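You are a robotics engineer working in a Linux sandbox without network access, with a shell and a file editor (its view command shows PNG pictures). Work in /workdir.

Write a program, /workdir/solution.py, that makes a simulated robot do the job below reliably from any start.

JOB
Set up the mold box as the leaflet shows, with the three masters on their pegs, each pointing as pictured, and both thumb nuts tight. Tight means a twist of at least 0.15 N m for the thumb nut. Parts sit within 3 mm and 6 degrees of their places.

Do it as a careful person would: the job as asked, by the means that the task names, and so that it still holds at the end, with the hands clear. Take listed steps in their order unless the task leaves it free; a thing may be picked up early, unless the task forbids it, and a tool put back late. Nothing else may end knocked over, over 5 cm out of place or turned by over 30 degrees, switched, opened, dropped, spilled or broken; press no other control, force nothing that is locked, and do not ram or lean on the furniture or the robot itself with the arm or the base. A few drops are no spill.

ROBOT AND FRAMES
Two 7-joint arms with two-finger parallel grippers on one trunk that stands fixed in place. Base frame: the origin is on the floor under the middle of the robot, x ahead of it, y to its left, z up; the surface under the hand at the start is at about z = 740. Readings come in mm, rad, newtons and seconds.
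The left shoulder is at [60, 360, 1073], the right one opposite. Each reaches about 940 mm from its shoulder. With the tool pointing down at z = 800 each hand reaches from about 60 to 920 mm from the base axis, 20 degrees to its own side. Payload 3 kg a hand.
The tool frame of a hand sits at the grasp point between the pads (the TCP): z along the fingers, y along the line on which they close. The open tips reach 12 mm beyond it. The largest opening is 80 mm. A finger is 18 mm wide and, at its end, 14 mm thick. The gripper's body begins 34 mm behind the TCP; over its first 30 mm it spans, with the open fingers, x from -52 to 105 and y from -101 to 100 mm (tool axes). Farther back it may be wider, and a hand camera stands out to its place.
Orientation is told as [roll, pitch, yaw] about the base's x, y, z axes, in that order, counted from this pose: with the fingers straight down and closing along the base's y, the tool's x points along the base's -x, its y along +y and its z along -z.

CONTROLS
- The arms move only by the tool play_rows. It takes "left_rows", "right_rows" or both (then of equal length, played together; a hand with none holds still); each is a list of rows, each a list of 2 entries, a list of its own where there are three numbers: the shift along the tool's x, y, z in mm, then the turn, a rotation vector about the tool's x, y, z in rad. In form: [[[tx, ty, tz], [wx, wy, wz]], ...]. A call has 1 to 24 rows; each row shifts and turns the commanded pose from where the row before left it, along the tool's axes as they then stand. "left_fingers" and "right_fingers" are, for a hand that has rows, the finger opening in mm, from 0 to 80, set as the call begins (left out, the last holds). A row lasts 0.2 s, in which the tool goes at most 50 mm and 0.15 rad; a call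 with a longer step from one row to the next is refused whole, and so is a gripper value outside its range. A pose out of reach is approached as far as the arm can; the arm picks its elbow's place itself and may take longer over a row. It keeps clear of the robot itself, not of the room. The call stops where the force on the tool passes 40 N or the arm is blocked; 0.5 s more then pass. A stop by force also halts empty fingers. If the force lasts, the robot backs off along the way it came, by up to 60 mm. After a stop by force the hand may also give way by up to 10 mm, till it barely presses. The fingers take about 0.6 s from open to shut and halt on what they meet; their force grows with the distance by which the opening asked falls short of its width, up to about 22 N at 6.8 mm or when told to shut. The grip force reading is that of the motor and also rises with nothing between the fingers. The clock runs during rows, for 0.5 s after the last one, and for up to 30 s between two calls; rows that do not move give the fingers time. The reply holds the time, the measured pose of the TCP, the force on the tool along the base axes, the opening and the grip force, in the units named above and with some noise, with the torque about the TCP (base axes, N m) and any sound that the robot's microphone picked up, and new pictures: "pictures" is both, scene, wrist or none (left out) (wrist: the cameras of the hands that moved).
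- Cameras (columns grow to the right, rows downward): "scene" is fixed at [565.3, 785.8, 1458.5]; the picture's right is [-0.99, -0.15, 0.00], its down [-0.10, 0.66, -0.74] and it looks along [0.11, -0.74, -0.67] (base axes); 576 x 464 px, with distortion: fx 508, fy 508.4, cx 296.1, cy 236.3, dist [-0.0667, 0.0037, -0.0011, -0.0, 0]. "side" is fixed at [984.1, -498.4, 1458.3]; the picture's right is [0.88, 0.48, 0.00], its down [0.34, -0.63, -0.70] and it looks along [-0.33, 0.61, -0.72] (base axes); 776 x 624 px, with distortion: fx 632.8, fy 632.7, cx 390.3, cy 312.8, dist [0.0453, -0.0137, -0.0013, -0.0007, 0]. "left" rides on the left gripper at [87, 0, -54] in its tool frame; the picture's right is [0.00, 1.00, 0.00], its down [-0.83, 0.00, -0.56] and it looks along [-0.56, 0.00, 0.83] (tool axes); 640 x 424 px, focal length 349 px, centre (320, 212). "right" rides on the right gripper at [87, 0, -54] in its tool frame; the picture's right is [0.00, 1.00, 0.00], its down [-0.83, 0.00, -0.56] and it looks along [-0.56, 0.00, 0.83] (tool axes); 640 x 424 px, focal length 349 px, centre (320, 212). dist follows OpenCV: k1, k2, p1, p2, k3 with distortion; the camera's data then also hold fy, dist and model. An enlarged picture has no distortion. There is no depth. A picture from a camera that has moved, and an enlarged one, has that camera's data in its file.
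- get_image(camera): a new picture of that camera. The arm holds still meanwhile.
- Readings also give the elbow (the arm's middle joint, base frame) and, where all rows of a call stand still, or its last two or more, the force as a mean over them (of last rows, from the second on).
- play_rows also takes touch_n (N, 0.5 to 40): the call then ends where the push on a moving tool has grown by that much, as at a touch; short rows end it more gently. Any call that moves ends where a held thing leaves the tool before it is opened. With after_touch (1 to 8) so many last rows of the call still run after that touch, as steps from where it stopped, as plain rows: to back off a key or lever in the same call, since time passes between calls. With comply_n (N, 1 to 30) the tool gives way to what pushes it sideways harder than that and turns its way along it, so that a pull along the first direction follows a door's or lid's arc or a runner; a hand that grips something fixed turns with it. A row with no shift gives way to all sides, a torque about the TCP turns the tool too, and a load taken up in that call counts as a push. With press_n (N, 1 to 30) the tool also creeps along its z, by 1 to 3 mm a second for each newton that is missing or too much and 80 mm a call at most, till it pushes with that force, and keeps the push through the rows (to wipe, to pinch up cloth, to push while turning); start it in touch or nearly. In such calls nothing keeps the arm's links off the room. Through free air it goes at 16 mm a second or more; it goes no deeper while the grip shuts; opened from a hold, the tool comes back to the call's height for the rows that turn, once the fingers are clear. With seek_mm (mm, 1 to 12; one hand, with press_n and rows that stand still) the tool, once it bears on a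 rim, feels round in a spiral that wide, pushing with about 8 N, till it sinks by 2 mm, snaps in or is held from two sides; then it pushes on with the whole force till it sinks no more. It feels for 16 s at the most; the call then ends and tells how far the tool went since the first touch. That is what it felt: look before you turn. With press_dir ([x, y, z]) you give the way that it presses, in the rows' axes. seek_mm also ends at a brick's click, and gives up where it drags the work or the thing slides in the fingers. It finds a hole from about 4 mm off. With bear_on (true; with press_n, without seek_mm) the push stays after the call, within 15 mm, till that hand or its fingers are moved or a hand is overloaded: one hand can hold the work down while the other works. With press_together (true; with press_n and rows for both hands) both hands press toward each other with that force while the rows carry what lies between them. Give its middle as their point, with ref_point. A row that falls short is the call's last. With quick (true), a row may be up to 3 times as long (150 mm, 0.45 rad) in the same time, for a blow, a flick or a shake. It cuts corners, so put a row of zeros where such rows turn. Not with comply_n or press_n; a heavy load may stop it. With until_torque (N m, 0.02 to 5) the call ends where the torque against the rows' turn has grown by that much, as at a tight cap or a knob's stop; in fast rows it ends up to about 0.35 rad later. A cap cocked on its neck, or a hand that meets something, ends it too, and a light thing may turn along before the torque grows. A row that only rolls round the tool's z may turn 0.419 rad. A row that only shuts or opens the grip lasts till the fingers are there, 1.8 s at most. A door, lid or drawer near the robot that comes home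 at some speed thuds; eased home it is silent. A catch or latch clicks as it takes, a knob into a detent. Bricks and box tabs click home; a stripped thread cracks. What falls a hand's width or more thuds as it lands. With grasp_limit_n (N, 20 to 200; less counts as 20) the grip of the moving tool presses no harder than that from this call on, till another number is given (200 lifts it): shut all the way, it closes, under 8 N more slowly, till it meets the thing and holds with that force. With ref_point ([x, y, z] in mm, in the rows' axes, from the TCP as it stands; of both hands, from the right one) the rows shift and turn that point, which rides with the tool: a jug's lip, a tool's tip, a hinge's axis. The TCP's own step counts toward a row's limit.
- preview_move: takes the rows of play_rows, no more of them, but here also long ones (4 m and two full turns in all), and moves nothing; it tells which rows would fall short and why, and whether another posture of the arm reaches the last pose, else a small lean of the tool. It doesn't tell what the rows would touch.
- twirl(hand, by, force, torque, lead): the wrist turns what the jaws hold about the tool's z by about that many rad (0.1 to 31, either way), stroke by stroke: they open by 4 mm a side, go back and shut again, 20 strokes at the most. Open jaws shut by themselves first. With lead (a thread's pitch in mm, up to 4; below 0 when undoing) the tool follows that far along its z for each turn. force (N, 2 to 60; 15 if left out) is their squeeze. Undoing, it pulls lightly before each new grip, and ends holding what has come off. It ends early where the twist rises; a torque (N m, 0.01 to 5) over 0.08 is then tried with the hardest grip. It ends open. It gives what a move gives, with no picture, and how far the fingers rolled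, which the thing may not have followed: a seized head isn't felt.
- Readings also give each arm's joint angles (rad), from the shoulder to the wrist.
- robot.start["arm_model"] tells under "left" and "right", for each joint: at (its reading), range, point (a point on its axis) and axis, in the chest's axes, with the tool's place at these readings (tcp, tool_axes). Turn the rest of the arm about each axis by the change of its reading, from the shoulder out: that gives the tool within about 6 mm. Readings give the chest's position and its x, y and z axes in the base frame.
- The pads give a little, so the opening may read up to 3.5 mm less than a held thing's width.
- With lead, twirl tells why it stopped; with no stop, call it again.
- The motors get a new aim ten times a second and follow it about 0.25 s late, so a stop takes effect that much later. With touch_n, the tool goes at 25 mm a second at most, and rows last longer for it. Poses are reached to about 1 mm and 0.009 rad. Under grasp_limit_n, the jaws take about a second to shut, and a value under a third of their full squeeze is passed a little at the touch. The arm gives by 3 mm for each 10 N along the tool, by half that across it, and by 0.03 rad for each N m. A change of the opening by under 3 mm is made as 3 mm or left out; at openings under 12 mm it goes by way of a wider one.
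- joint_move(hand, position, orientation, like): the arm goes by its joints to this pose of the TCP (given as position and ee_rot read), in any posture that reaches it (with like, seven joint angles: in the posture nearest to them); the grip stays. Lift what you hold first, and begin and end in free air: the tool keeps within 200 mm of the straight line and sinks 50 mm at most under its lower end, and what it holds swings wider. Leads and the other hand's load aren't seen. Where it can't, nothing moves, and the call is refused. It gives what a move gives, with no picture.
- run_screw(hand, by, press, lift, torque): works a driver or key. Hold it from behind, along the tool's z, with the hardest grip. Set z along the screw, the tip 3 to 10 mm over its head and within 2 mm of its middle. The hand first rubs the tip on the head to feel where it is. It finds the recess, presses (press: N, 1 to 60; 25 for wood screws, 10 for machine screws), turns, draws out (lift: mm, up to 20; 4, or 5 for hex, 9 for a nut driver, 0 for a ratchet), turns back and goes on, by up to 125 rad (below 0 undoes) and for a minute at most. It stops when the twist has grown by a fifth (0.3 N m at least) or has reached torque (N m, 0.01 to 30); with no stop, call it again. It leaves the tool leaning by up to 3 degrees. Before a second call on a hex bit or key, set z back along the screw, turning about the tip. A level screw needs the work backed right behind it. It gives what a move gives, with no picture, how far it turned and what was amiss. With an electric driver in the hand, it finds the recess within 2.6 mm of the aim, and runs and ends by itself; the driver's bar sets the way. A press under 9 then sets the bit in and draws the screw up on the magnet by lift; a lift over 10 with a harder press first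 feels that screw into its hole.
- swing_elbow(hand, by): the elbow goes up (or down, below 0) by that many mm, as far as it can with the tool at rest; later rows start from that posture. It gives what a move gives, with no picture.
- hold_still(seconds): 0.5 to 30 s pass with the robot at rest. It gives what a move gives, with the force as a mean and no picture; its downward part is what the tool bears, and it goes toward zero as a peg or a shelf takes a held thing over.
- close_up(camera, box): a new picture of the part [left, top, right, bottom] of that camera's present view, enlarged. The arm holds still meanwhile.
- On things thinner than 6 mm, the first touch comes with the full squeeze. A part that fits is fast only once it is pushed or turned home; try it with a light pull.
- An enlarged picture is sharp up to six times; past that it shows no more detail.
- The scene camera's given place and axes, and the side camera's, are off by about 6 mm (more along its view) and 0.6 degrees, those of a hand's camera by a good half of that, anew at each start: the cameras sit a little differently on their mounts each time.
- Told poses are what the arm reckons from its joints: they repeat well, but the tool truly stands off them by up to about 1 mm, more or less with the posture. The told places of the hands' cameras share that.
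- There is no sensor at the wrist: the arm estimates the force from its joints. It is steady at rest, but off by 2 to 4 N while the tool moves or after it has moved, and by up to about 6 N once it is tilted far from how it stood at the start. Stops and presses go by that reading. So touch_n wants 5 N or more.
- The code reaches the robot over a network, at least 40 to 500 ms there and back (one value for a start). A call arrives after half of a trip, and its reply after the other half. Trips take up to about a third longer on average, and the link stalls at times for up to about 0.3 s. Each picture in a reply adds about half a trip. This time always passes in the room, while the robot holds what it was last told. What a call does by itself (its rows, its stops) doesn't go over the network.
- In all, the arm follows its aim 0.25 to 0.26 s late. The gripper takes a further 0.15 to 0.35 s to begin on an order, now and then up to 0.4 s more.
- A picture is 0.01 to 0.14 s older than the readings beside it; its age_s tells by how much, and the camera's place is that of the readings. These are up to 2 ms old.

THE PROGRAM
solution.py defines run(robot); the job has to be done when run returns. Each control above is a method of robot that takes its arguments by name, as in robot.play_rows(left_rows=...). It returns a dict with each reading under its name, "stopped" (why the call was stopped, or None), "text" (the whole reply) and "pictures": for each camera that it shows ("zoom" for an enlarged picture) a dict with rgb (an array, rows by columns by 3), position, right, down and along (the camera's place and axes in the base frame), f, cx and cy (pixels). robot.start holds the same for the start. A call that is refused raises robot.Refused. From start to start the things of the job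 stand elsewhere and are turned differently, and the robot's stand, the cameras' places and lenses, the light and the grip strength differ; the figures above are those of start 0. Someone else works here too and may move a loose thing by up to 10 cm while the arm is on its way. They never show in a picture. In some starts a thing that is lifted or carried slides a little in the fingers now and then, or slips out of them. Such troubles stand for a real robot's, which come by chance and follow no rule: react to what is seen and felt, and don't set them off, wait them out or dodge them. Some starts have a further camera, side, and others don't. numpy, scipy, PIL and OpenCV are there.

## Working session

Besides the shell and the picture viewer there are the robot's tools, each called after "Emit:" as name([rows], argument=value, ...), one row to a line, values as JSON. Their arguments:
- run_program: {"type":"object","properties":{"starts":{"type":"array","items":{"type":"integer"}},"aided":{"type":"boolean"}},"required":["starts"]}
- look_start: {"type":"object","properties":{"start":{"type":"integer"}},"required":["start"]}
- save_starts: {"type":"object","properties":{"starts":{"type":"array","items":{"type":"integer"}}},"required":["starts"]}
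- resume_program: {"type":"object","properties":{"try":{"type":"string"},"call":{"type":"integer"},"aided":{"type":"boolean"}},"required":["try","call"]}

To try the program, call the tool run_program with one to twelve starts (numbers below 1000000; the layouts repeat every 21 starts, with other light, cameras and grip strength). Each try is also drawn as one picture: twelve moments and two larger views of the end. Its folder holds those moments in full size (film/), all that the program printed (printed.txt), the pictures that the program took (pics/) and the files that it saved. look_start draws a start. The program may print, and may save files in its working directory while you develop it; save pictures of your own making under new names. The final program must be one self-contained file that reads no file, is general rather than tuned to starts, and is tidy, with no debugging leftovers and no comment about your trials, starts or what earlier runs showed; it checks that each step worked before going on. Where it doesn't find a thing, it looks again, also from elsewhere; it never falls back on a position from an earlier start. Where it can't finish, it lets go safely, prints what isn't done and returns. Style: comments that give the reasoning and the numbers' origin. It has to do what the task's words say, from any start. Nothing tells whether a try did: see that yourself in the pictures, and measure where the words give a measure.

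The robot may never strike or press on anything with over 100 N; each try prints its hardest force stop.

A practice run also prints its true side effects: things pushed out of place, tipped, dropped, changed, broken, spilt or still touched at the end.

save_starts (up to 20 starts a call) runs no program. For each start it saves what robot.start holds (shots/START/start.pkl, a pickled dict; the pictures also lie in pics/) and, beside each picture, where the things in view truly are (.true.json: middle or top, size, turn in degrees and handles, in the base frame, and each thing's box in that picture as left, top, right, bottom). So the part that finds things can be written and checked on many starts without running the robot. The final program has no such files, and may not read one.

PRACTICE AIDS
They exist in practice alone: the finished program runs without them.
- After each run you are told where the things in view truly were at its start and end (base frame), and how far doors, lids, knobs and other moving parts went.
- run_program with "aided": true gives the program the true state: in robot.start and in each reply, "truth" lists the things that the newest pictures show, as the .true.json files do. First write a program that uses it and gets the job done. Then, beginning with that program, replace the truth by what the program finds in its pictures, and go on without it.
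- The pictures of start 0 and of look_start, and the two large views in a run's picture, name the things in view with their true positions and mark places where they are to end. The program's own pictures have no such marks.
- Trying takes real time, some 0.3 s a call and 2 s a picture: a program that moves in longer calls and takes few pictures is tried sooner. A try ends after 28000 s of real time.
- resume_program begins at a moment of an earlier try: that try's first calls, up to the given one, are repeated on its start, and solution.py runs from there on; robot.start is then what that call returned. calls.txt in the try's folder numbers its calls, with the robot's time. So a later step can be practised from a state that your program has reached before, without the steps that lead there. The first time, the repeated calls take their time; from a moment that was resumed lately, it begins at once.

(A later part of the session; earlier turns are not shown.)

View /workdir/tmp/v12.png

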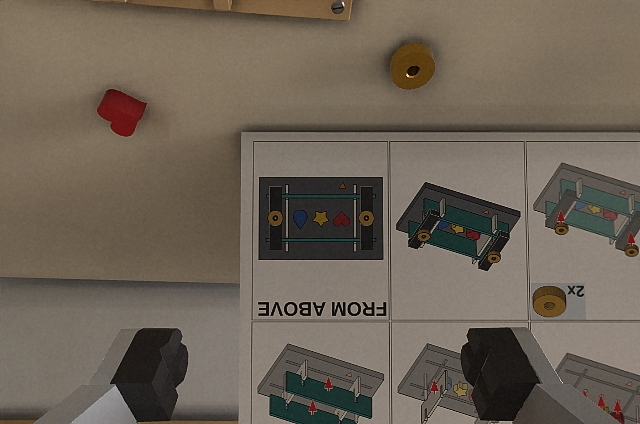

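Emit:
run_program(starts=[200,201,202,203,204,205,206,207,208,209,210,211])

```text
start 200: the program ran to its end; ended at 1064 s after 542 calls; force stops 0; side effects: none; picture: runs/029_start200/film.png
truly, at the start (base frame, mm): mold base middle [601.0, 190.0, 779.0], turned 60.0 degrees; heart master middle [851.0, -146.0, 748.0], turned -78.0 degrees; star master middle [730.0, -38.0, 756.0], turned -163.0 degrees; drop master middle [544.0, -8.0, 748.0], turned -41.0 degrees; short wall middle [624.0, 440.0, 769.0], turned -90.0 degrees; long wall middle [678.0, 440.0, 769.0], turned -90.0 degrees; clamp bar middle [831.0, 187.0, 747.0], turned 90.0 degrees; short wall middle [732.0, 440.0, 769.0], turned -90.0 degrees; long wall middle [786.0, 440.0, 769.0], turned -90.0 degrees; clamp bar middle [753.0, -146.0, 751.0], turned 54.0 degrees; thumb nut middle [812.0, 89.0, 747.0], turned 70.0 degrees; thumb nut middle [644.0, -52.0, 755.0], turned 176.0 degrees
truly, at the end (base frame, mm): mold base middle [600.0, 191.0, 779.0], turned 60.0 degrees; heart master middle [582.0, 162.0, 764.0], turned 60.0 degrees; star master middle [598.0, 192.0, 764.0], turned 60.0 degrees; drop master middle [614.0, 221.0, 764.0], turned 60.0 degrees; short wall middle [628.0, 239.0, 772.0], turned -30.0 degrees; long wall middle [631.0, 173.0, 772.0], turned -120.0 degrees; clamp bar middle [637.0, 256.0, 799.0], turned 150.0 degrees; short wall middle [572.0, 143.0, 772.0], turned -30.0 degrees; long wall middle [568.0, 209.0, 772.0], turned -120.0 degrees; clamp bar middle [562.0, 126.0, 799.0], turned 150.0 degrees; thumb nut middle [562.0, 126.0, 813.0], turned 98.0 degrees; thumb nut middle [637.0, 256.0, 813.0], turned -76.0 degrees
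The mold box is set up and both thumb nuts are tight.

start 201: the program ran to its end; ended at 895 s after 556 calls; force stops 0; side effects: none; picture: runs/029_start201/film.png
truly, at the start (base frame, mm): mold base middle [741.0, 210.0, 779.0], turned -85.0 degrees; heart master middle [776.0, -130.0, 752.0], turned 67.0 degrees; star master middle [555.0, 107.0, 748.0], turned -56.0 degrees; drop master middle [582.0, 170.0, 748.0], turned 53.0 degrees; short wall middle [624.0, 440.0, 769.0], turned -90.0 degrees; long wall middle [678.0, 440.0, 769.0], turned -90.0 degrees; clamp bar middle [547.0, -131.0, 747.0], turned 154.0 degrees; short wall middle [732.0, 440.0, 769.0], turned -90.0 degrees; long wall middle [786.0, 440.0, 769.0], turned -90.0 degrees; clamp bar middle [531.0, 27.0, 747.0], turned 133.0 degrees; thumb nut middle [812.0, 64.0, 750.0], turned -159.0 degrees; thumb nut middle [870.0, -105.0, 747.0], turned 34.0 degrees
truly, at the end (base frame, mm): mold base middle [739.0, 211.0, 779.0], turned -85.0 degrees; heart master middle [737.0, 244.0, 764.0], turned -85.0 degrees; star master middle [740.0, 211.0, 764.0], turned -85.0 degrees; drop master middle [745.0, 177.0, 764.0], turned -86.0 degrees; short wall middle [734.0, 266.0, 772.0], turned 5.0 degrees; long wall middle [775.0, 214.0, 772.0], turned -85.0 degrees; clamp bar middle [732.0, 286.0, 799.0], turned -175.0 degrees; short wall middle [744.0, 155.0, 772.0], turned -175.0 degrees; long wall middle [703.0, 207.0, 772.0], turned -85.0 degrees; clamp bar middle [746.0, 137.0, 799.0], turned 5.0 degrees; thumb nut middle [746.0, 136.0, 813.0], turned 158.0 degrees; thumb nut middle [732.0, 285.0, 813.0], turned 64.0 degrees
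Trying again: the short wall slipped out of the fingers
The mold box is set up and both thumb nuts are tight.

start 202: the program ran to its end; ended at 802 s after 449 calls; force stops 0; side effects: none; picture: runs/029_start202/film.png
truly, at the start (base frame, mm): mold base middle [785.0, 21.0, 779.0], turned 173.0 degrees; heart master middle [623.0, -259.0, 748.0], turned -161.0 degrees; star master middle [567.0, -208.0, 748.0], turned 110.0 degrees; drop master middle [692.0, -136.0, 756.0], turned -100.0 degrees; short wall middle [674.0, 290.0, 769.0], turned -90.0 degrees; long wall middle [728.0, 290.0, 769.0], turned -90.0 degrees; clamp bar middle [586.0, -104.0, 747.0], turned -142.0 degrees; short wall middle [782.0, 290.0, 769.0], turned -90.0 degrees; long wall middle [836.0, 290.0, 769.0], turned -90.0 degrees; clamp bar middle [892.0, -240.0, 747.0], turned 89.0 degrees; thumb nut middle [715.0, -202.0, 755.0], turned -27.0 degrees; thumb nut middle [600.0, 112.0, 747.0], turned 110.0 degrees
truly, at the end (base frame, mm): mold base middle [692.0, 34.0, 779.0], turned 172.0 degrees; heart master middle [726.0, 29.0, 764.0], turned 172.0 degrees; star master middle [692.0, 33.0, 764.0], turned 172.0 degrees; drop master middle [658.0, 36.0, 764.0], turned 173.0 degrees; short wall middle [748.0, 27.0, 772.0], turned -98.0 degrees; long wall middle [697.0, 70.0, 772.0], turned 172.0 degrees; clamp bar middle [767.0, 24.0, 799.0], turned -98.0 degrees; short wall middle [637.0, 42.0, 772.0], turned -98.0 degrees; long wall middle [687.0, -1.0, 772.0], turned -8.0 degrees; clamp bar middle [909.0, -331.0, 747.0], turned 90.0 degrees; thumb nut middle [715.0, -202.0, 755.0], turned -27.0 degrees; thumb nut middle [546.0, -50.0, 747.0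], turned 36.0 degrees
Trying again: the star slipped out of the fingers
Trying again: the fingers missed the clamp bar
Trying again: the clamp bar can't be gripped where it lies
Trying again: the clamp bar can't be gripped where it lies
Trying again: the clamp bar can't be gripped where it lies
Trying again: the clamp bar can't be gripped where it lies
Trying again: the clamp bar can't be gripped where it lies
Trying again: the clamp bar can't be gripped where it lies
Trying again: the clamp bar can't be gripped where it lies
Trying again: the clamp bar can't be gripped where it lies
Trying again: the clamp bar can't be gripped where it lies
Trying again: the clamp bar can't be gripped where it lies
Trying again: the clamp bar can't be gripped where it lies
Not done, as the clamp bar can't be gripped where it lies. Still to fit: clamp bar, thumb nut, thumb nut.

start 203: the program ran to its end; ended at 1067 s after 546 calls; force stops 0; side effects: none; picture: runs/029_start203/film.png
truly, at the start (base frame, mm): mold base middle [529.0, 310.0, 779.0], turned -91.0 degrees; heart master middle [578.0, -74.0, 753.0], turned 85.0 degrees; star master middle [664.0, 197.0, 748.0], turned 170.0 degrees; drop master middle [714.0, -215.0, 748.0], turned 56.0 degrees; short wall middle [624.0, 390.0, 769.0], turned -90.0 degrees; long wall middle [678.0, 390.0, 769.0], turned -90.0 degrees; clamp bar middle [749.0, 64.0, 747.0], turned 74.0 degrees; short wall middle [732.0, 390.0, 769.0], turned -90.0 degrees; long wall middle [786.0, 390.0, 769.0], turned -90.0 degrees; clamp bar middle [579.0, 68.0, 747.0], turned -10.0 degrees; thumb nut middle [826.0, -160.0, 747.0], turned 142.0 degrees; thumb nut middle [544.0, -60.0, 747.0], turned 167.0 degrees
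truly, at the end (base frame, mm): mold base middle [528.0, 309.0, 779.0], turned -92.0 degrees; heart master middle [529.0, 344.0, 764.0], turned -92.0 degrees; star master middle [529.0, 310.0, 764.0], turned -91.0 degrees; drop master middle [529.0, 275.0, 764.0], turned -91.0 degrees; short wall middle [529.0, 365.0, 772.0], turned -2.0 degrees; long wall middle [563.0, 308.0, 772.0], turned -92.0 degrees; clamp bar middle [525.0, 234.0, 799.0], turned 179.0 degrees; short wall middle [526.0, 254.0, 772.0], turned 178.0 degrees; long wall middle [491.0, 311.0, 772.0], turned -92.0 degrees; clamp bar middle [530.0, 384.0, 799.0], turned 178.0 degrees; thumb nut middle [525.0, 234.0, 813.0], turned 146.0 degrees; thumb nut middle [530.0, 384.0, 813.0], turned 159.0 degrees
Trying again: the right arm stopped: it fell short
The mold box is set up and both thumb nuts are tight.

start 204: the program ran to its end; ended at 937 s after 520 calls; force stops 0; side effects: none; picture: runs/029_start204/film.png
truly, at the start (base frame, mm): mold base middle [700.0, 63.0, 779.0], turned -84.0 degrees; heart master middle [695.0, -93.0, 756.0], turned -96.0 degrees; star master middle [848.0, -309.0, 748.0], turned 106.0 degrees; drop master middle [492.0, -146.0, 748.0], turned 6.0 degrees; short wall middle [624.0, 290.0, 769.0], turned -90.0 degrees; long wall middle [678.0, 290.0, 769.0], turned -90.0 degrees; clamp bar middle [553.0, 35.0, 747.0], turned 156.0 degrees; short wall middle [732.0, 290.0, 769.0], turned -90.0 degrees; long wall middle [786.0, 290.0, 769.0], turned -90.0 degrees; clamp bar middle [780.0, -142.0, 758.0], turned 81.0 degrees; thumb nut middle [848.0, 17.0, 747.0], turned 167.0 degrees; thumb nut middle [711.0, -204.0, 755.0],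 turned -132.0 degrees
truly, at the end (base frame, mm): mold base middle [700.0, 63.0, 779.0], turned -83.0 degrees; heart master middle [696.0, 97.0, 764.0], turned -83.0 degrees; star master middle [701.0, 63.0, 764.0], turned -83.0 degrees; drop master middle [707.0, 30.0, 764.0], turned -83.0 degrees; short wall middle [706.0, 8.0, 772.0], turned -173.0 degrees; long wall middle [735.0, 67.0, 772.0], turned -83.0 degrees; clamp bar middle [709.0, -12.0, 799.0], turned -172.0 degrees; short wall middle [693.0, 119.0, 772.0], turned 7.0 degrees; long wall middle [664.0, 59.0, 772.0], turned -83.0 degrees; clamp bar middle [690.0, 137.0, 799.0], turned 7.0 degrees; thumb nut middle [690.0, 137.0, 813.0], turned 23.0 degrees; thumb nut middle [709.0, -12.0, 813.0], turned -92.0 degrees
Trying again: the clamp bar is not where it was
The mold box is set up and both thumb nuts are tight.

start 205: the program ran to its end; ended at 288 s after 150 calls; force stops 0; side effects: none; picture: runs/029_start205/film.png
truly, at the start (base frame, mm): mold base middle [590.0, 180.0, 779.0], turned -13.0 degrees; heart master middle [767.0, 57.0, 756.0], turned -116.0 degrees; star master middle [871.0, -51.0, 748.0], turned 48.0 degrees; drop master middle [818.0, 0.0, 753.0], turned 179.0 degrees; short wall middle [624.0, 440.0, 769.0], turned -90.0 degrees; long wall middle [678.0, 440.0, 769.0], turned -90.0 degrees; clamp bar middle [563.0, -4.0, 747.0], turned 95.0 degrees; short wall middle [732.0, 440.0, 769.0], turned -90.0 degrees; long wall middle [786.0, 440.0, 769.0], turned -90.0 degrees; clamp bar middle [677.0, -143.0, 751.0], turned 47.0 degrees; thumb nut middle [705.0, -24.0, 755.0], turned 73.0 degrees; thumb nut middle [766.0, 108.0, 747.0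], turned -156.0 degrees
truly, at the end (base frame, mm): mold base middle [590.0, 180.0, 779.0], turned -13.0 degrees; heart master middle [767.0, 57.0, 756.0], turned -116.0 degrees; star master middle [931.0, -88.0, 748.0], turned 50.0 degrees; drop master middle [818.0, 0.0, 753.0], turned 179.0 degrees; short wall middle [624.0, 440.0, 769.0], turned -90.0 degrees; long wall middle [678.0, 440.0, 769.0], turned -90.0 degrees; clamp bar middle [563.0, -4.0, 747.0], turned 95.0 degrees; short wall middle [732.0, 440.0, 769.0], turned -90.0 degrees; long wall middle [786.0, 440.0, 769.0], turned -90.0 degrees; clamp bar middle [677.0, -143.0, 751.0], turned 47.0 degrees; thumb nut middle [705.0, -24.0, 755.0], turned 73.0 degrees; thumb nut middle [766.0, 108.0, 747.0], turned -156.0 degrees
Trying again: the fingers missed the star
Trying again: the star can't be gripped where it lies
Trying again: the star can't be gripped where it lies
Trying again: the star can't be gripped where it lies
Trying again: the star can't be gripped where it lies
Trying again: the star can't be gripped where it lies
Trying again: the star can't be gripped where it lies
Trying again: the star can't be gripped where it lies
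Trying again: the star can't be gripped where it lies
Trying again: the star can't be gripped where it lies
Trying again: the star can't be gripped where it lies
Trying again: the star can't be gripped where it lies
Not done, as the star can't be gripped where it lies. Still to fit: heart, star, drop, short wall, short wall, long wall, long wall, clamp bar, clamp bar, thumb nut, thumb nut.

start 206: the program ran to its end; ended at 969 s after 546 calls; force stops 0; side effects: none; picture: runs/029_start206/film.png
truly, at the start (base frame, mm): mold base middle [747.0, 86.0, 779.0], turned 167.0 degrees; heart master middle [524.0, -3.0, 748.0], turned -15.0 degrees; star master middle [627.0, -202.0, 756.0], turned -40.0 degrees; drop master middle [552.0, -226.0, 748.0], turned -48.0 degrees; short wall middle [624.0, 340.0, 769.0], turned -90.0 degrees; long wall middle [678.0, 340.0, 769.0], turned -90.0 degrees; clamp bar middle [796.0, -56.0, 752.0], turned -26.0 degrees; short wall middle [732.0, 340.0, 769.0], turned -90.0 degrees; long wall middle [786.0, 340.0, 769.0], turned -90.0 degrees; clamp bar middle [691.0, -150.0, 758.0], turned -90.0 degrees; thumb nut middle [695.0, -273.0, 747.0], turned -156.0 degrees; thumb nut middle [635.0, -122.0, 755.0], turned -65.0 degrees
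truly, at the end (base frame, mm): mold base middle [715.0, 94.0, 779.0], turned 169.0 degrees; heart master middle [748.0, 87.0, 764.0], turned 168.0 degrees; star master middle [714.0, 92.0, 764.0], turned 169.0 degrees; drop master middle [680.0, 97.0, 764.0], turned 169.0 degrees; short wall middle [769.0, 83.0, 772.0], turned -101.0 degrees; long wall middle [721.0, 129.0, 772.0], turned -11.0 degrees; clamp bar middle [641.0, 108.0, 799.0], turned 79.0 degrees; short wall middle [660.0, 104.0, 772.0], turned -101.0 degrees; long wall middle [708.0, 59.0, 772.0], turned -11.0 degrees; clamp bar middle [789.0, 80.0, 799.0], turned -101.0 degrees; thumb nut middle [641.0, 108.0, 813.0], turned -24.0 degrees; thumb nut middle [788.0, 80.0, 813.0], turned -90.0 degrees
Trying again: the star slipped out of the fingers
The mold box is set up and both thumb nuts are tight.

start 207: the program ran to its end; ended at 564 s after 276 calls; force stops 0; side effects: none; picture: runs/029_start207/film.png
truly, at the start (base frame, mm): mold base middle [738.0, 11.0, 779.0], turned 116.0 degrees; heart master middle [714.0, -190.0, 756.0], turned 96.0 degrees; star master middle [501.0, -164.0, 748.0], turned 10.0 degrees; drop master middle [744.0, -316.0, 756.0], turned -113.0 degrees; short wall middle [624.0, 240.0, 769.0], turned -90.0 degrees; long wall middle [678.0, 240.0, 769.0], turned -90.0 degrees; clamp bar middle [528.0, -243.0, 747.0], turned -2.0 degrees; short wall middle [732.0, 240.0, 769.0], turned -90.0 degrees; long wall middle [786.0, 240.0, 769.0], turned -90.0 degrees; clamp bar middle [530.0, -61.0, 747.0], turned 48.0 degrees; thumb nut middle [620.0, -406.0, 747.0], turned 116.0 degrees; thumb nut middle [855.0, -266.0, 747.0], turned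 19.0 degrees
truly, at the end (base frame, mm): mold base middle [720.0, -3.0, 779.0], turned 107.0 degrees; heart master middle [729.0, -35.0, 764.0], turned 107.0 degrees; star master middle [718.0, -3.0, 764.0], turned 107.0 degrees; drop master middle [708.0, 29.0, 764.0], turned 106.0 degrees; short wall middle [735.0, -57.0, 772.0], turned 17.0 degrees; long wall middle [678.0, 240.0, 769.0], turned -90.0 degrees; clamp bar middle [528.0, -243.0, 747.0], turned -2.0 degrees; short wall middle [716.0, 194.0, 756.0], turned -84.0 degrees; long wall middle [786.0, 240.0, 769.0], turned -90.0 degrees; clamp bar middle [530.0, -61.0, 747.0], turned 48.0 degrees; thumb nut middle [620.0, -406.0, 747.0], turned 116.0 degrees; thumb nut middle [855.0, -266.0, 747.0], turned 19.0 degrees
Trying again: the short wall slipped out of the fingers
Trying again: the short wall can't be gripped where it lies
Trying again: the short wall can't be gripped where it lies
Trying again: the short wall can't be gripped where it lies
Trying again: the short wall can't be gripped where it lies
Trying again: the short wall can't be gripped where it lies
Trying again: the short wall can't be gripped where it lies
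Trying again: the short wall can't be gripped where it lies
Trying again: the short wall can't be gripped where it lies
Trying again: the short wall can't be gripped where it lies
Trying again: the short wall can't be gripped where it lies
Trying again: the short wall can't be gripped where it lies
Not done, as the short wall can't be gripped where it lies. Still to fit: short wall, long wall, long wall, clamp bar, clamp bar, thumb nut, thumb nut.

start 208: the program ran to its end; ended at 901 s after 525 calls; force stops 0; side effects: none; picture: runs/029_start208/film.png
truly, at the start (base frame, mm): mold base middle [618.0, 199.0, 779.0], turned -171.0 degrees; heart master middle [525.0, -102.0, 748.0], turned 124.0 degrees; star master middle [532.0, 314.0, 748.0], turned -10.0 degrees; drop master middle [526.0, 7.0, 748.0], turned 139.0 degrees; short wall middle [624.0, 440.0, 769.0], turned -90.0 degrees; long wall middle [678.0, 440.0, 769.0], turned -90.0 degrees; clamp bar middle [701.0, -161.0, 751.0], turned 51.0 degrees; short wall middle [732.0, 440.0, 769.0], turned -90.0 degrees; long wall middle [786.0, 440.0, 769.0], turned -90.0 degrees; clamp bar middle [793.0, 201.0, 747.0], turned -78.0 degrees; thumb nut middle [772.0, 110.0, 747.0], turned 79.0 degrees; thumb nut middle [719.0, 34.0, 755.0], turned 42.0 degrees
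truly, at the end (base frame, mm): mold base middle [615.0, 199.0, 779.0], turned -171.0 degrees; heart master middle [649.0, 204.0, 764.0], turned -170.0 degrees; star master middle [615.0, 198.0, 764.0], turned -171.0 degrees; drop master middle [583.0, 190.0, 764.0], turned -170.0 degrees; short wall middle [670.0, 208.0, 772.0], turned -81.0 degrees; long wall middle [621.0, 163.0, 772.0], turned 9.0 degrees; clamp bar middle [542.0, 186.0, 799.0], turned 99.0 degrees; short wall middle [560.0, 190.0, 772.0], turned -81.0 degrees; long wall middle [610.0, 234.0, 772.0], turned -171.0 degrees; clamp bar middle [689.0, 211.0, 799.0], turned -80.0 degrees; thumb nut middle [541.0, 187.0, 813.0], turned -142.0 degrees; thumb nut middle [689.0, 211.0, 813.0], turned 67.0 degrees
The mold box is set up and both thumb nuts are tight.

start 209: the program ran to its end; ended at 970 s after 534 calls; force stops 0; side effects: none; picture: runs/029_start209/film.png
truly, at the start (base frame, mm): mold base middle [692.0, 104.0, 779.0], turned -107.0 degrees; heart master middle [484.0, -88.0, 748.0], turned -170.0 degrees; star master middle [833.0, 149.0, 748.0], turned -169.0 degrees; drop master middle [840.0, 28.0, 748.0], turned 158.0 degrees; short wall middle [624.0, 340.0, 769.0], turned -90.0 degrees; long wall middle [678.0, 340.0, 769.0], turned -90.0 degrees; clamp bar middle [593.0, -193.0, 751.0], turned 68.0 degrees; short wall middle [732.0, 340.0, 769.0], turned -90.0 degrees; long wall middle [786.0, 340.0, 769.0], turned -90.0 degrees; clamp bar middle [685.0, -110.0, 758.0], turned -106.0 degrees; thumb nut middle [754.0, -124.0, 755.0], turned 50.0 degrees; thumb nut middle [509.0, 137.0, 747.0], turned -122.0 degrees
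truly, at the end (base frame, mm): mold base middle [693.0, 105.0, 779.0], turned -108.0 degrees; heart master middle [704.0, 137.0, 764.0], turned -108.0 degrees; star master middle [694.0, 105.0, 764.0], turned -108.0 degrees; drop master middle [685.0, 71.0, 764.0], turned -107.0 degrees; short wall middle [710.0, 158.0, 772.0], turned -18.0 degrees; long wall middle [727.0, 93.0, 772.0], turned -108.0 degrees; clamp bar middle [715.0, 176.0, 799.0], turned 162.0 degrees; short wall middle [675.0, 51.0, 772.0], turned -18.0 degrees; long wall middle [658.0, 115.0, 772.0], turned -108.0 degrees; clamp bar middle [670.0, 33.0, 799.0], turned 163.0 degrees; thumb nut middle [670.0, 33.0, 813.0], turned 39.0 degrees; thumb nut middle [715.0, 176.0, 813.0], turned 173.0 degrees
Trying again: the clamp bar slipped out of the fingers
The mold box is set up and both thumb nuts are tight.

start 210: the program ran to its end; ended at 961 s after 609 calls; force stops 0; side effects: none; picture: runs/029_start210/film.png
truly, at the start (base frame, mm): mold base middle [761.0, 103.0, 779.0], turned -96.0 degrees; heart master middle [795.0, -42.0, 756.0], turned -73.0 degrees; star master middle [646.0, 175.0, 748.0], turned 4.0 degrees; drop master middle [587.0, 175.0, 748.0], turned 78.0 degrees; short wall middle [674.0, 340.0, 769.0], turned -90.0 degrees; long wall middle [728.0, 340.0, 769.0], turned -90.0 degrees; clamp bar middle [760.0, -148.0, 758.0], turned -51.0 degrees; short wall middle [782.0, 340.0, 769.0], turned -90.0 degrees; long wall middle [836.0, 340.0, 769.0], turned -90.0 degrees; clamp bar middle [643.0, -103.0, 751.0], turned -137.0 degrees; thumb nut middle [838.0, -208.0, 755.0], turned -38.0 degrees; thumb nut middle [879.0, 81.0,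 747.0], turned 65.0 degrees
truly, at the end (base frame, mm): mold base middle [760.0, 103.0, 779.0], turned -97.0 degrees; heart master middle [764.0, 137.0, 764.0], turned -96.0 degrees; star master middle [761.0, 103.0, 764.0], turned -97.0 degrees; drop master middle [759.0, 70.0, 764.0], turned -96.0 degrees; short wall middle [766.0, 159.0, 772.0], turned -7.0 degrees; long wall middle [796.0, 100.0, 772.0], turned -97.0 degrees; clamp bar middle [752.0, 29.0, 799.0], turned -6.0 degrees; short wall middle [754.0, 48.0, 772.0], turned -7.0 degrees; long wall middle [724.0, 108.0, 772.0], turned -97.0 degrees; clamp bar middle [769.0, 178.0, 799.0], turned -6.0 degrees; thumb nut middle [751.0, 29.0, 813.0], turned -81.0 degrees; thumb nut middle [769.0, 178.0, 813.0], turned -112.0 degrees
The mold box is set up and both thumb nuts are tight.

start 211: the program ran to its end; ended at 930 s after 499 calls; force stops 0; side effects: none; picture: runs/029_start211/film.png
truly, at the start (base frame, mm): mold base middle [608.0, 104.0, 779.0], turned 142.0 degrees; heart master middle [479.0, -87.0, 748.0], turned 144.0 degrees; star master middle [812.0, 20.0, 748.0], turned 123.0 degrees; drop master middle [771.0, -261.0, 748.0], turned -61.0 degrees; short wall middle [624.0, 340.0, 769.0], turned -90.0 degrees; long wall middle [678.0, 340.0, 769.0], turned -90.0 degrees; clamp bar middle [752.0, -164.0, 759.0], turned 38.0 degrees; short wall middle [732.0, 340.0, 769.0], turned -90.0 degrees; long wall middle [786.0, 340.0, 769.0], turned -90.0 degrees; clamp bar middle [603.0, -238.0, 750.0], turned -67.0 degrees; thumb nut middle [660.0, -127.0, 755.0], turned -124.0 degrees; thumb nut middle [605.0, -74.0, 755.0], turned -70.0 degrees;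 leaflet middle [994.0, -1.0, 873.0], turned -91.0 degrees
truly, at the end (base frame, mm): mold base middle [606.0, 104.0, 779.0], turned 141.0 degrees; heart master middle [633.0, 82.0, 764.0], turned 142.0 degrees; star master middle [605.0, 103.0, 764.0], turned 141.0 degrees; drop master middle [578.0, 123.0, 764.0], turned 142.0 degrees; short wall middle [650.0, 69.0, 772.0], turned -129.0 degrees; long wall middle [629.0, 132.0, 772.0], turned -39.0 degrees; clamp bar middle [664.0, 57.0, 799.0], turned 51.0 degrees; short wall middle [563.0, 139.0, 772.0], turned 51.0 degrees; long wall middle [584.0, 76.0, 772.0], turned -39.0 degrees; clamp bar middle [547.0, 150.0, 799.0], turned -129.0 degrees; thumb nut middle [665.0, 57.0, 813.0], turned -69.0 degrees; thumb nut middle [548.0, 151.0, 813.0], turned 20.0 degrees
The mold box is set up and both thumb nuts are tight.
```

View /workdir/runs/029_start202/film.png

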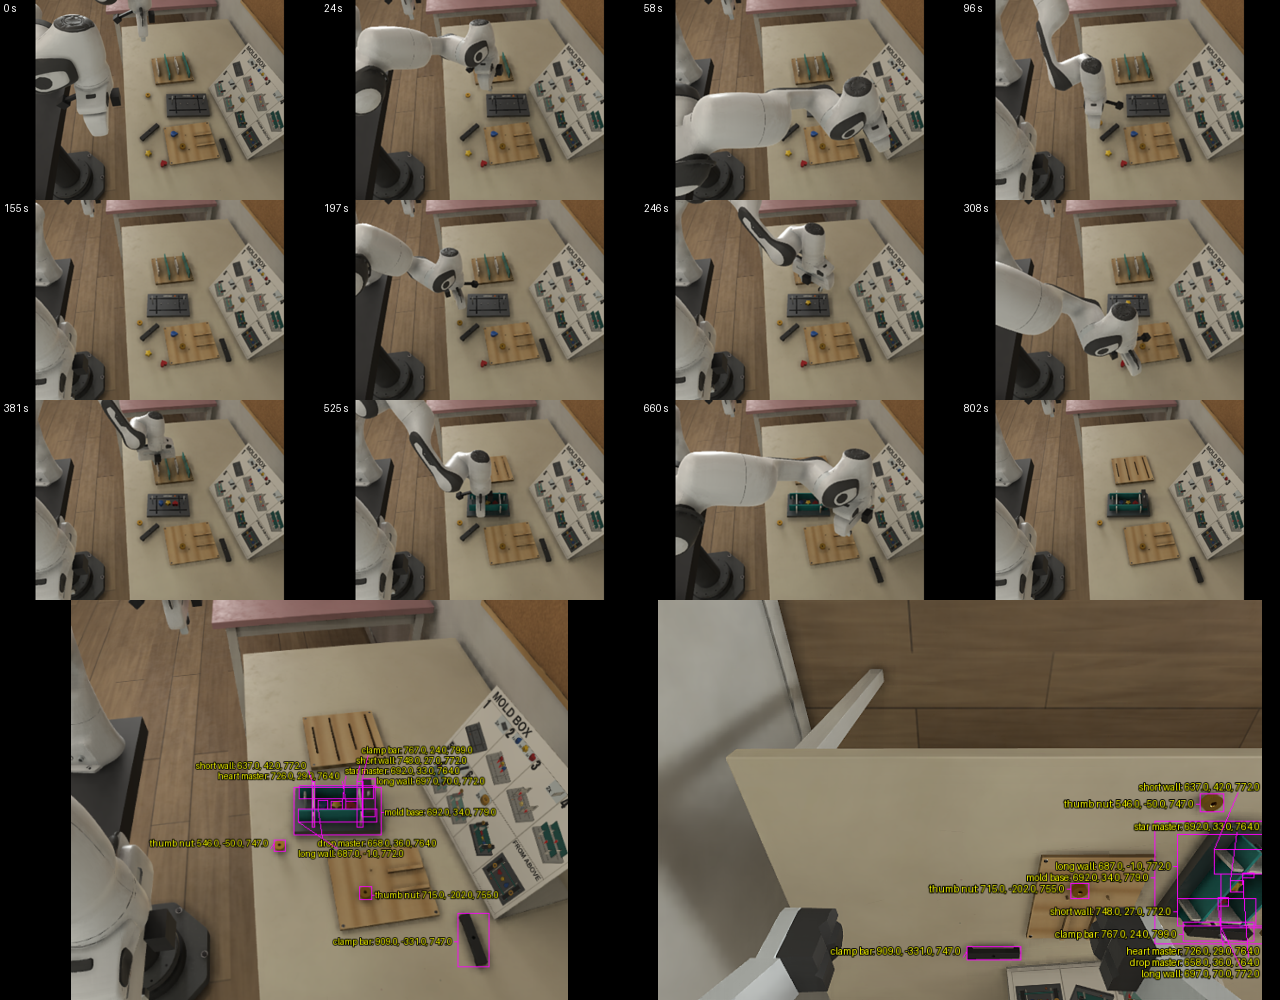

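```bash
cd /workdir; for s in 202 205 207; do ls runs/029_start$s/pics | grep png | tail -14 | tr '\n' ' '; echo; ls runs/029_start$s/film | tr '\n' ' '; echo; done; cat tmp/t48.py; cat tmp/show.py; grep -h -A8 '"leaflet"' shots/13/pics/000_scene.true.json 2>/dev/null | head; ls shots/13 shots/13/pics
```

```text
464_right.png 466_right.png 468_right.png 470_right.png 472_right.png 474_right.png 478_left.png 480_left.png 483_left.png 485_left.png 489_right.png 491_right.png 493_right.png 495_right.png 
00_0s.png 01_24s.png 02_58s.png 03_96s.png 04_155s.png 05_197s.png 06_246s.png 07_308s.png 08_381s.png 09_525s.png 10_660s.png 11_802s.png 
143_right.png 146_right.png 148_right.png 150_right.png 152_right.png 155_right.png 159_left.png 161_left.png 164_left.png 166_left.png 169_right.png 171_right.png 173_right.png 175_right.png 
00_0s.png 01_20s.png 02_35s.png 03_87s.png 04_100s.png 05_124s.png 06_140s.png 07_169s.png 08_190s.png 09_228s.png 10_254s.png 11_288s.png 
286_left.png 288_left.png 291_left.png 293_left.png 295_left.png 297_left.png 299_left.png 301_left.png 304_left.png 306_left.png 310_right.png 312_right.png 314_right.png 316_right.png 
00_0s.png 01_22s.png 02_59s.png 03_81s.png 04_129s.png 05_164s.png 06_193s.png 07_245s.png 08_305s.png 09_380s.png 10_481s.png 11_564s.png 
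import sys
__name__='x'
exec(open('/workdir/tmp/show.py').read())
import time,os
_v=views
def views(run,ns=None): return _v(run,range(20))
class R:
    class Refused(Exception): pass
def loaded(run):
    f='/workdir/tmp/loose_%s.pkl'%run
    V,sc=scene_of(run)
    if not os.path.exists(f):
        sc.loose=sc.racked(); sc.update([V[n] for n in range(8)],FAMILIES[:4])
        pickle.dump([(p.kind.name,p.place) for p in sc.loose],open(f,'wb'))
    sc.loose=[Part(KIND[k],p) for k,p in pickle.load(open(f,'rb'))]
    L=open(rundir(run)+'/log.txt').read()
    if ' drag ' in L: sc.base=[d for d in notes(run) if d['tag']=='base'][-1]['place']
    r=R(); r.start=pickle.load(open(sorted(glob.glob('/workdir/shots/*/start.pkl'))[0],'rb'))
    job=Job(r); job.scene=sc
    return job,sc
SEATS={HEART:pose((-34,0,0),about_z(math.pi)),STAR:np.eye(4),DROP:pose((34,0,0)),BAR:PAIRS[2][1],NUT:PAIRS[3][1]}
def box_for(kind):
    n={BAR:2,NUT:3}.get(kind,0)
    return [(o,w@p) for o,p in PAIRS[:n] for w in (np.eye(4),HALF_TURN)]
if sys.argv[0].endswith('t48.py'):
  rng=np.random.default_rng(int(sys.argv[1]))
  for run in sys.argv[2:]:
    job,sc=loaded(run); every=list(sc.loose); n=0; bad=[]; own=[]
    for part in [p for p in every if p.kind not in WALLS]:
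        kind=part.kind; home=part.place
        sc.seated=box_for(kind); sc.loose=[p for p in every if kind in MASTERS or p.kind is NUT or p.kind is kind]
        c=min((g.cost for g in job.options([part],SEATS[kind])),default=np.inf)
        if c>7: own.append('%s(%d,%d) %.1f'%(kind.name[-3:],*part.middle[:2],c))
        rel=job.relief(part); k=0
        for _ in range(40):
            a=rng.uniform(0,6.3); d=rng.uniform(50,100)
            p=pose((home[0,3]+d*math.cos(a),home[1,3]+d*math.sin(a),TABLE_Z-kind.corners[:,2].min()),about_z(rng.uniform(0,6.3) if kind is not BAR else heading(home)+rng.uniform(-.5,.5)))
            rad=min(np.linalg.norm(p[:2,3]-arm.shoulder[:2]) for arm in job.arms)
            if rel.under(apply(p,kind.points),8).max()>TABLE_Z or rad>886 or p[0,3]<sc.table_edge+20: continue
            part.place=p; n+=1; k+=1
            if not job.options([part],SEATS[kind]): bad.append('%s(%d,%d) r%d'%(kind.name[-3:],*p[:2,3],rad))
            if k==4: break
        part.place=home
    print('L%d'%(int(run.split('start')[1])%21),'own:',own,'| moved',len(bad),'/',n,bad,flush=True)
"""show.py RUN n1 n2 ... : crops of views with the noted fits drawn; prefix f = full view"""
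import sys
exec(open('/workdir/tmp/off.py').read())
KIND={k.name:k for k in MASTERS+(SHORT_WALL,LONG_WALL,BAR,NUT)}; KIND['base']=BASE
def stream(f):
    out=[]
    try:
        with open(f,'rb') as fh:
            while True: out.append(pickle.load(fh))
    except (EOFError,FileNotFoundError): pass
    return out
def rundir(run): return sorted(glob.glob(f'/workdir/runs/{run}'))[-1]
def views(run,ns=None):
    out={}
    for d in stream(rundir(run)+'/views.pkl'):
        if ns is None or d['number'] in ns:
            v=View.__new__(View); v.__dict__.update(d); v.rgb=cv2.imdecode(d['png'],1).astype(np.float32); v.cache={}; out[d['number']]=v
    return out
def notes(run): return stream(rundir(run)+'/notes.pkl')
def crop(v,items,S=330,bare=False):
    if not items: return cv2.resize(bgr(v),(S*3//2,S))
    k,p=items[0]; px=v.project(apply(p,k.corners))[0]; c=np.clip(px.mean(0),0,v.size); r=min(212,max(np.ptp(px,axis=0).max()*0.7,30)); sc=S/(2*r)
    w=copy.copy(v); M=np.array([[sc,0,-(c[0]-r+.5)*sc+sc/2-.5],[0,sc,-(c[1]-r+.5)*sc+sc/2-.5]])
    im=cv2.warpAffine(bgr(v),M,(S,S),flags=cv2.INTER_CUBIC)
    for k,p in ([] if bare else items):
        pts,_,_,kk=k.seen_edges(p,v,fingers_in(v))
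        for q,t in zip(v.project(pts)[0],kk): cv2.circle(im,tuple(np.round((M@[*q,1])*16).astype(int).tolist()),14,{1:(0,255,0),0:(255,255,0),-1:(255,0,255)}[t],-1,cv2.LINE_AA,4)
    return im
if __name__=='__main__':
    run=sys.argv[1]; A=sys.argv[2:]; V=views(run,[int(a.lstrip('fbB')) for a in A]); N=notes(run); ims=[]
    for a in A:
        n=int(a.lstrip('fbB')); it=[(KIND[d.get('kind','base')],d['place']) for d in N if d['number']==n and ('kind' in d)!=(a[0]=='B')][-1:]
        ims.append(bgr(V[n]) if a[0]=='f' else crop(V[n],it,bare=a[0]=='b'))
    mont(ims,2 if A[0][0]=='f' else 4,'/workdir/tmp/m1.png',None,A)
def scene_of(run):
    """survey views (with the calibrated mounts) and the Scene of a run, cached"""
    f='/workdir/tmp/scene_%s.pkl'%run
    V=views(run); mount={}; table={}
    for n,v in V.items():
        if n>=12: mount[v.hand]=inverse(v.tool)@v.camera
        if v.table is not None: table[v.hand]=v.table
    for n in range(12):
        v=V[n]; v.table=table[v.hand]
        if v.hand in mount: v.camera=v.tool@mount[v.hand]
    import os
    if os.path.exists(f): d=pickle.load(open(f,'rb'))
    else:
        S=[V[n] for n in range(8)]; base=fit(BASE,find_base(S),S,FLAT,(3,1.5,.8)).place; sc=Scene(S,base)
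        d=dict(base=base,board=sc.board,rack=sc.rack,leaflet=sc.leaflet,table_edge=sc.table_edge); pickle.dump(d,open(f,'wb'))
    sc=Scene.__new__(Scene); sc.__dict__.update(d); sc.loose=[]; sc.seated=[]; sc.last_seen={}; sc.base_lost=False
    return V,sc
shots/13:
pics
start.pkl

shots/13/pics:
000_left.json
000_left.png
000_left.true.json
000_right.json
000_right.png
000_right.true.json
000_scene.json
000_scene.png
000_scene.true.json
000_side.json
000_side.png
000_side.true.json
```

```bash
cd /workdir && ls runs/029_start205/pics | grep png | sed -n 16,30p | tr '\n' ' '; sed -n 30,60p runs/029_start205/calls.txt | tr '\n' ';'; python - <<'EOF'
import cv2,glob,numpy as np
def m(fs,out,cols=3):
    ims=[cv2.resize(cv2.imread(f),(520,345)) for f in fs]
    for im,f in zip(ims,fs): cv2.putText(im,f.split('/')[-1],(5,18),0,0.6,(0,255,0),2)
    while len(ims)%cols: ims.append(np.zeros_like(ims[0]))
    cv2.imwrite(out,np.vstack([np.hstack(ims[i:i+cols]) for i in range(0,len(ims),cols)]))
P=sorted(glob.glob('runs/029_start205/pics/*.png'))
m(P[17:22]+['runs/029_start205/film/11_288s.png'],'tmp/m1.png')
P=sorted(glob.glob('runs/029_start207/pics/*.png'))
m(P[-14:-9]+['runs/029_start207/film/11_564s.png'],'tmp/m2.png')
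EOF
```

```text
033_left.png 036_left.png 037_zoom.png 043_right.png 045_right.png 058_right.png 060_right.png 063_right.png 065_right.png 068_right.png 070_right.png 074_left.png 076_left.png 078_left.png 081_left.png 30 60.6 s close_up;31 87.3 s play_rows;32 93.1 s play_rows;33 94.3 s play_rows;34 94.5 s get_image;35 96.4 s play_rows;36 96.6 s get_image;37 99.6 s play_rows;38 101.0 s play_rows;39 102.5 s play_rows;40 104.7 s play_rows;41 106.8 s play_rows;42 108.2 s play_rows;43 109.5 s play_rows;44 115.2 s play_rows;45 117.8 s play_rows;46 118.0 s get_image;47 120.7 s play_rows;48 120.9 s get_image;49 123.6 s play_rows;50 123.8 s get_image;51 129.7 s play_rows;52 129.9 s get_image;53 132.3 s play_rows;54 132.5 s get_image;55 135.0 s play_rows;56 135.2 s get_image;57 140.4 s play_rows;58 142.4 s play_rows;59 142.6 s get_image;60 144.5 s play_rows;
```

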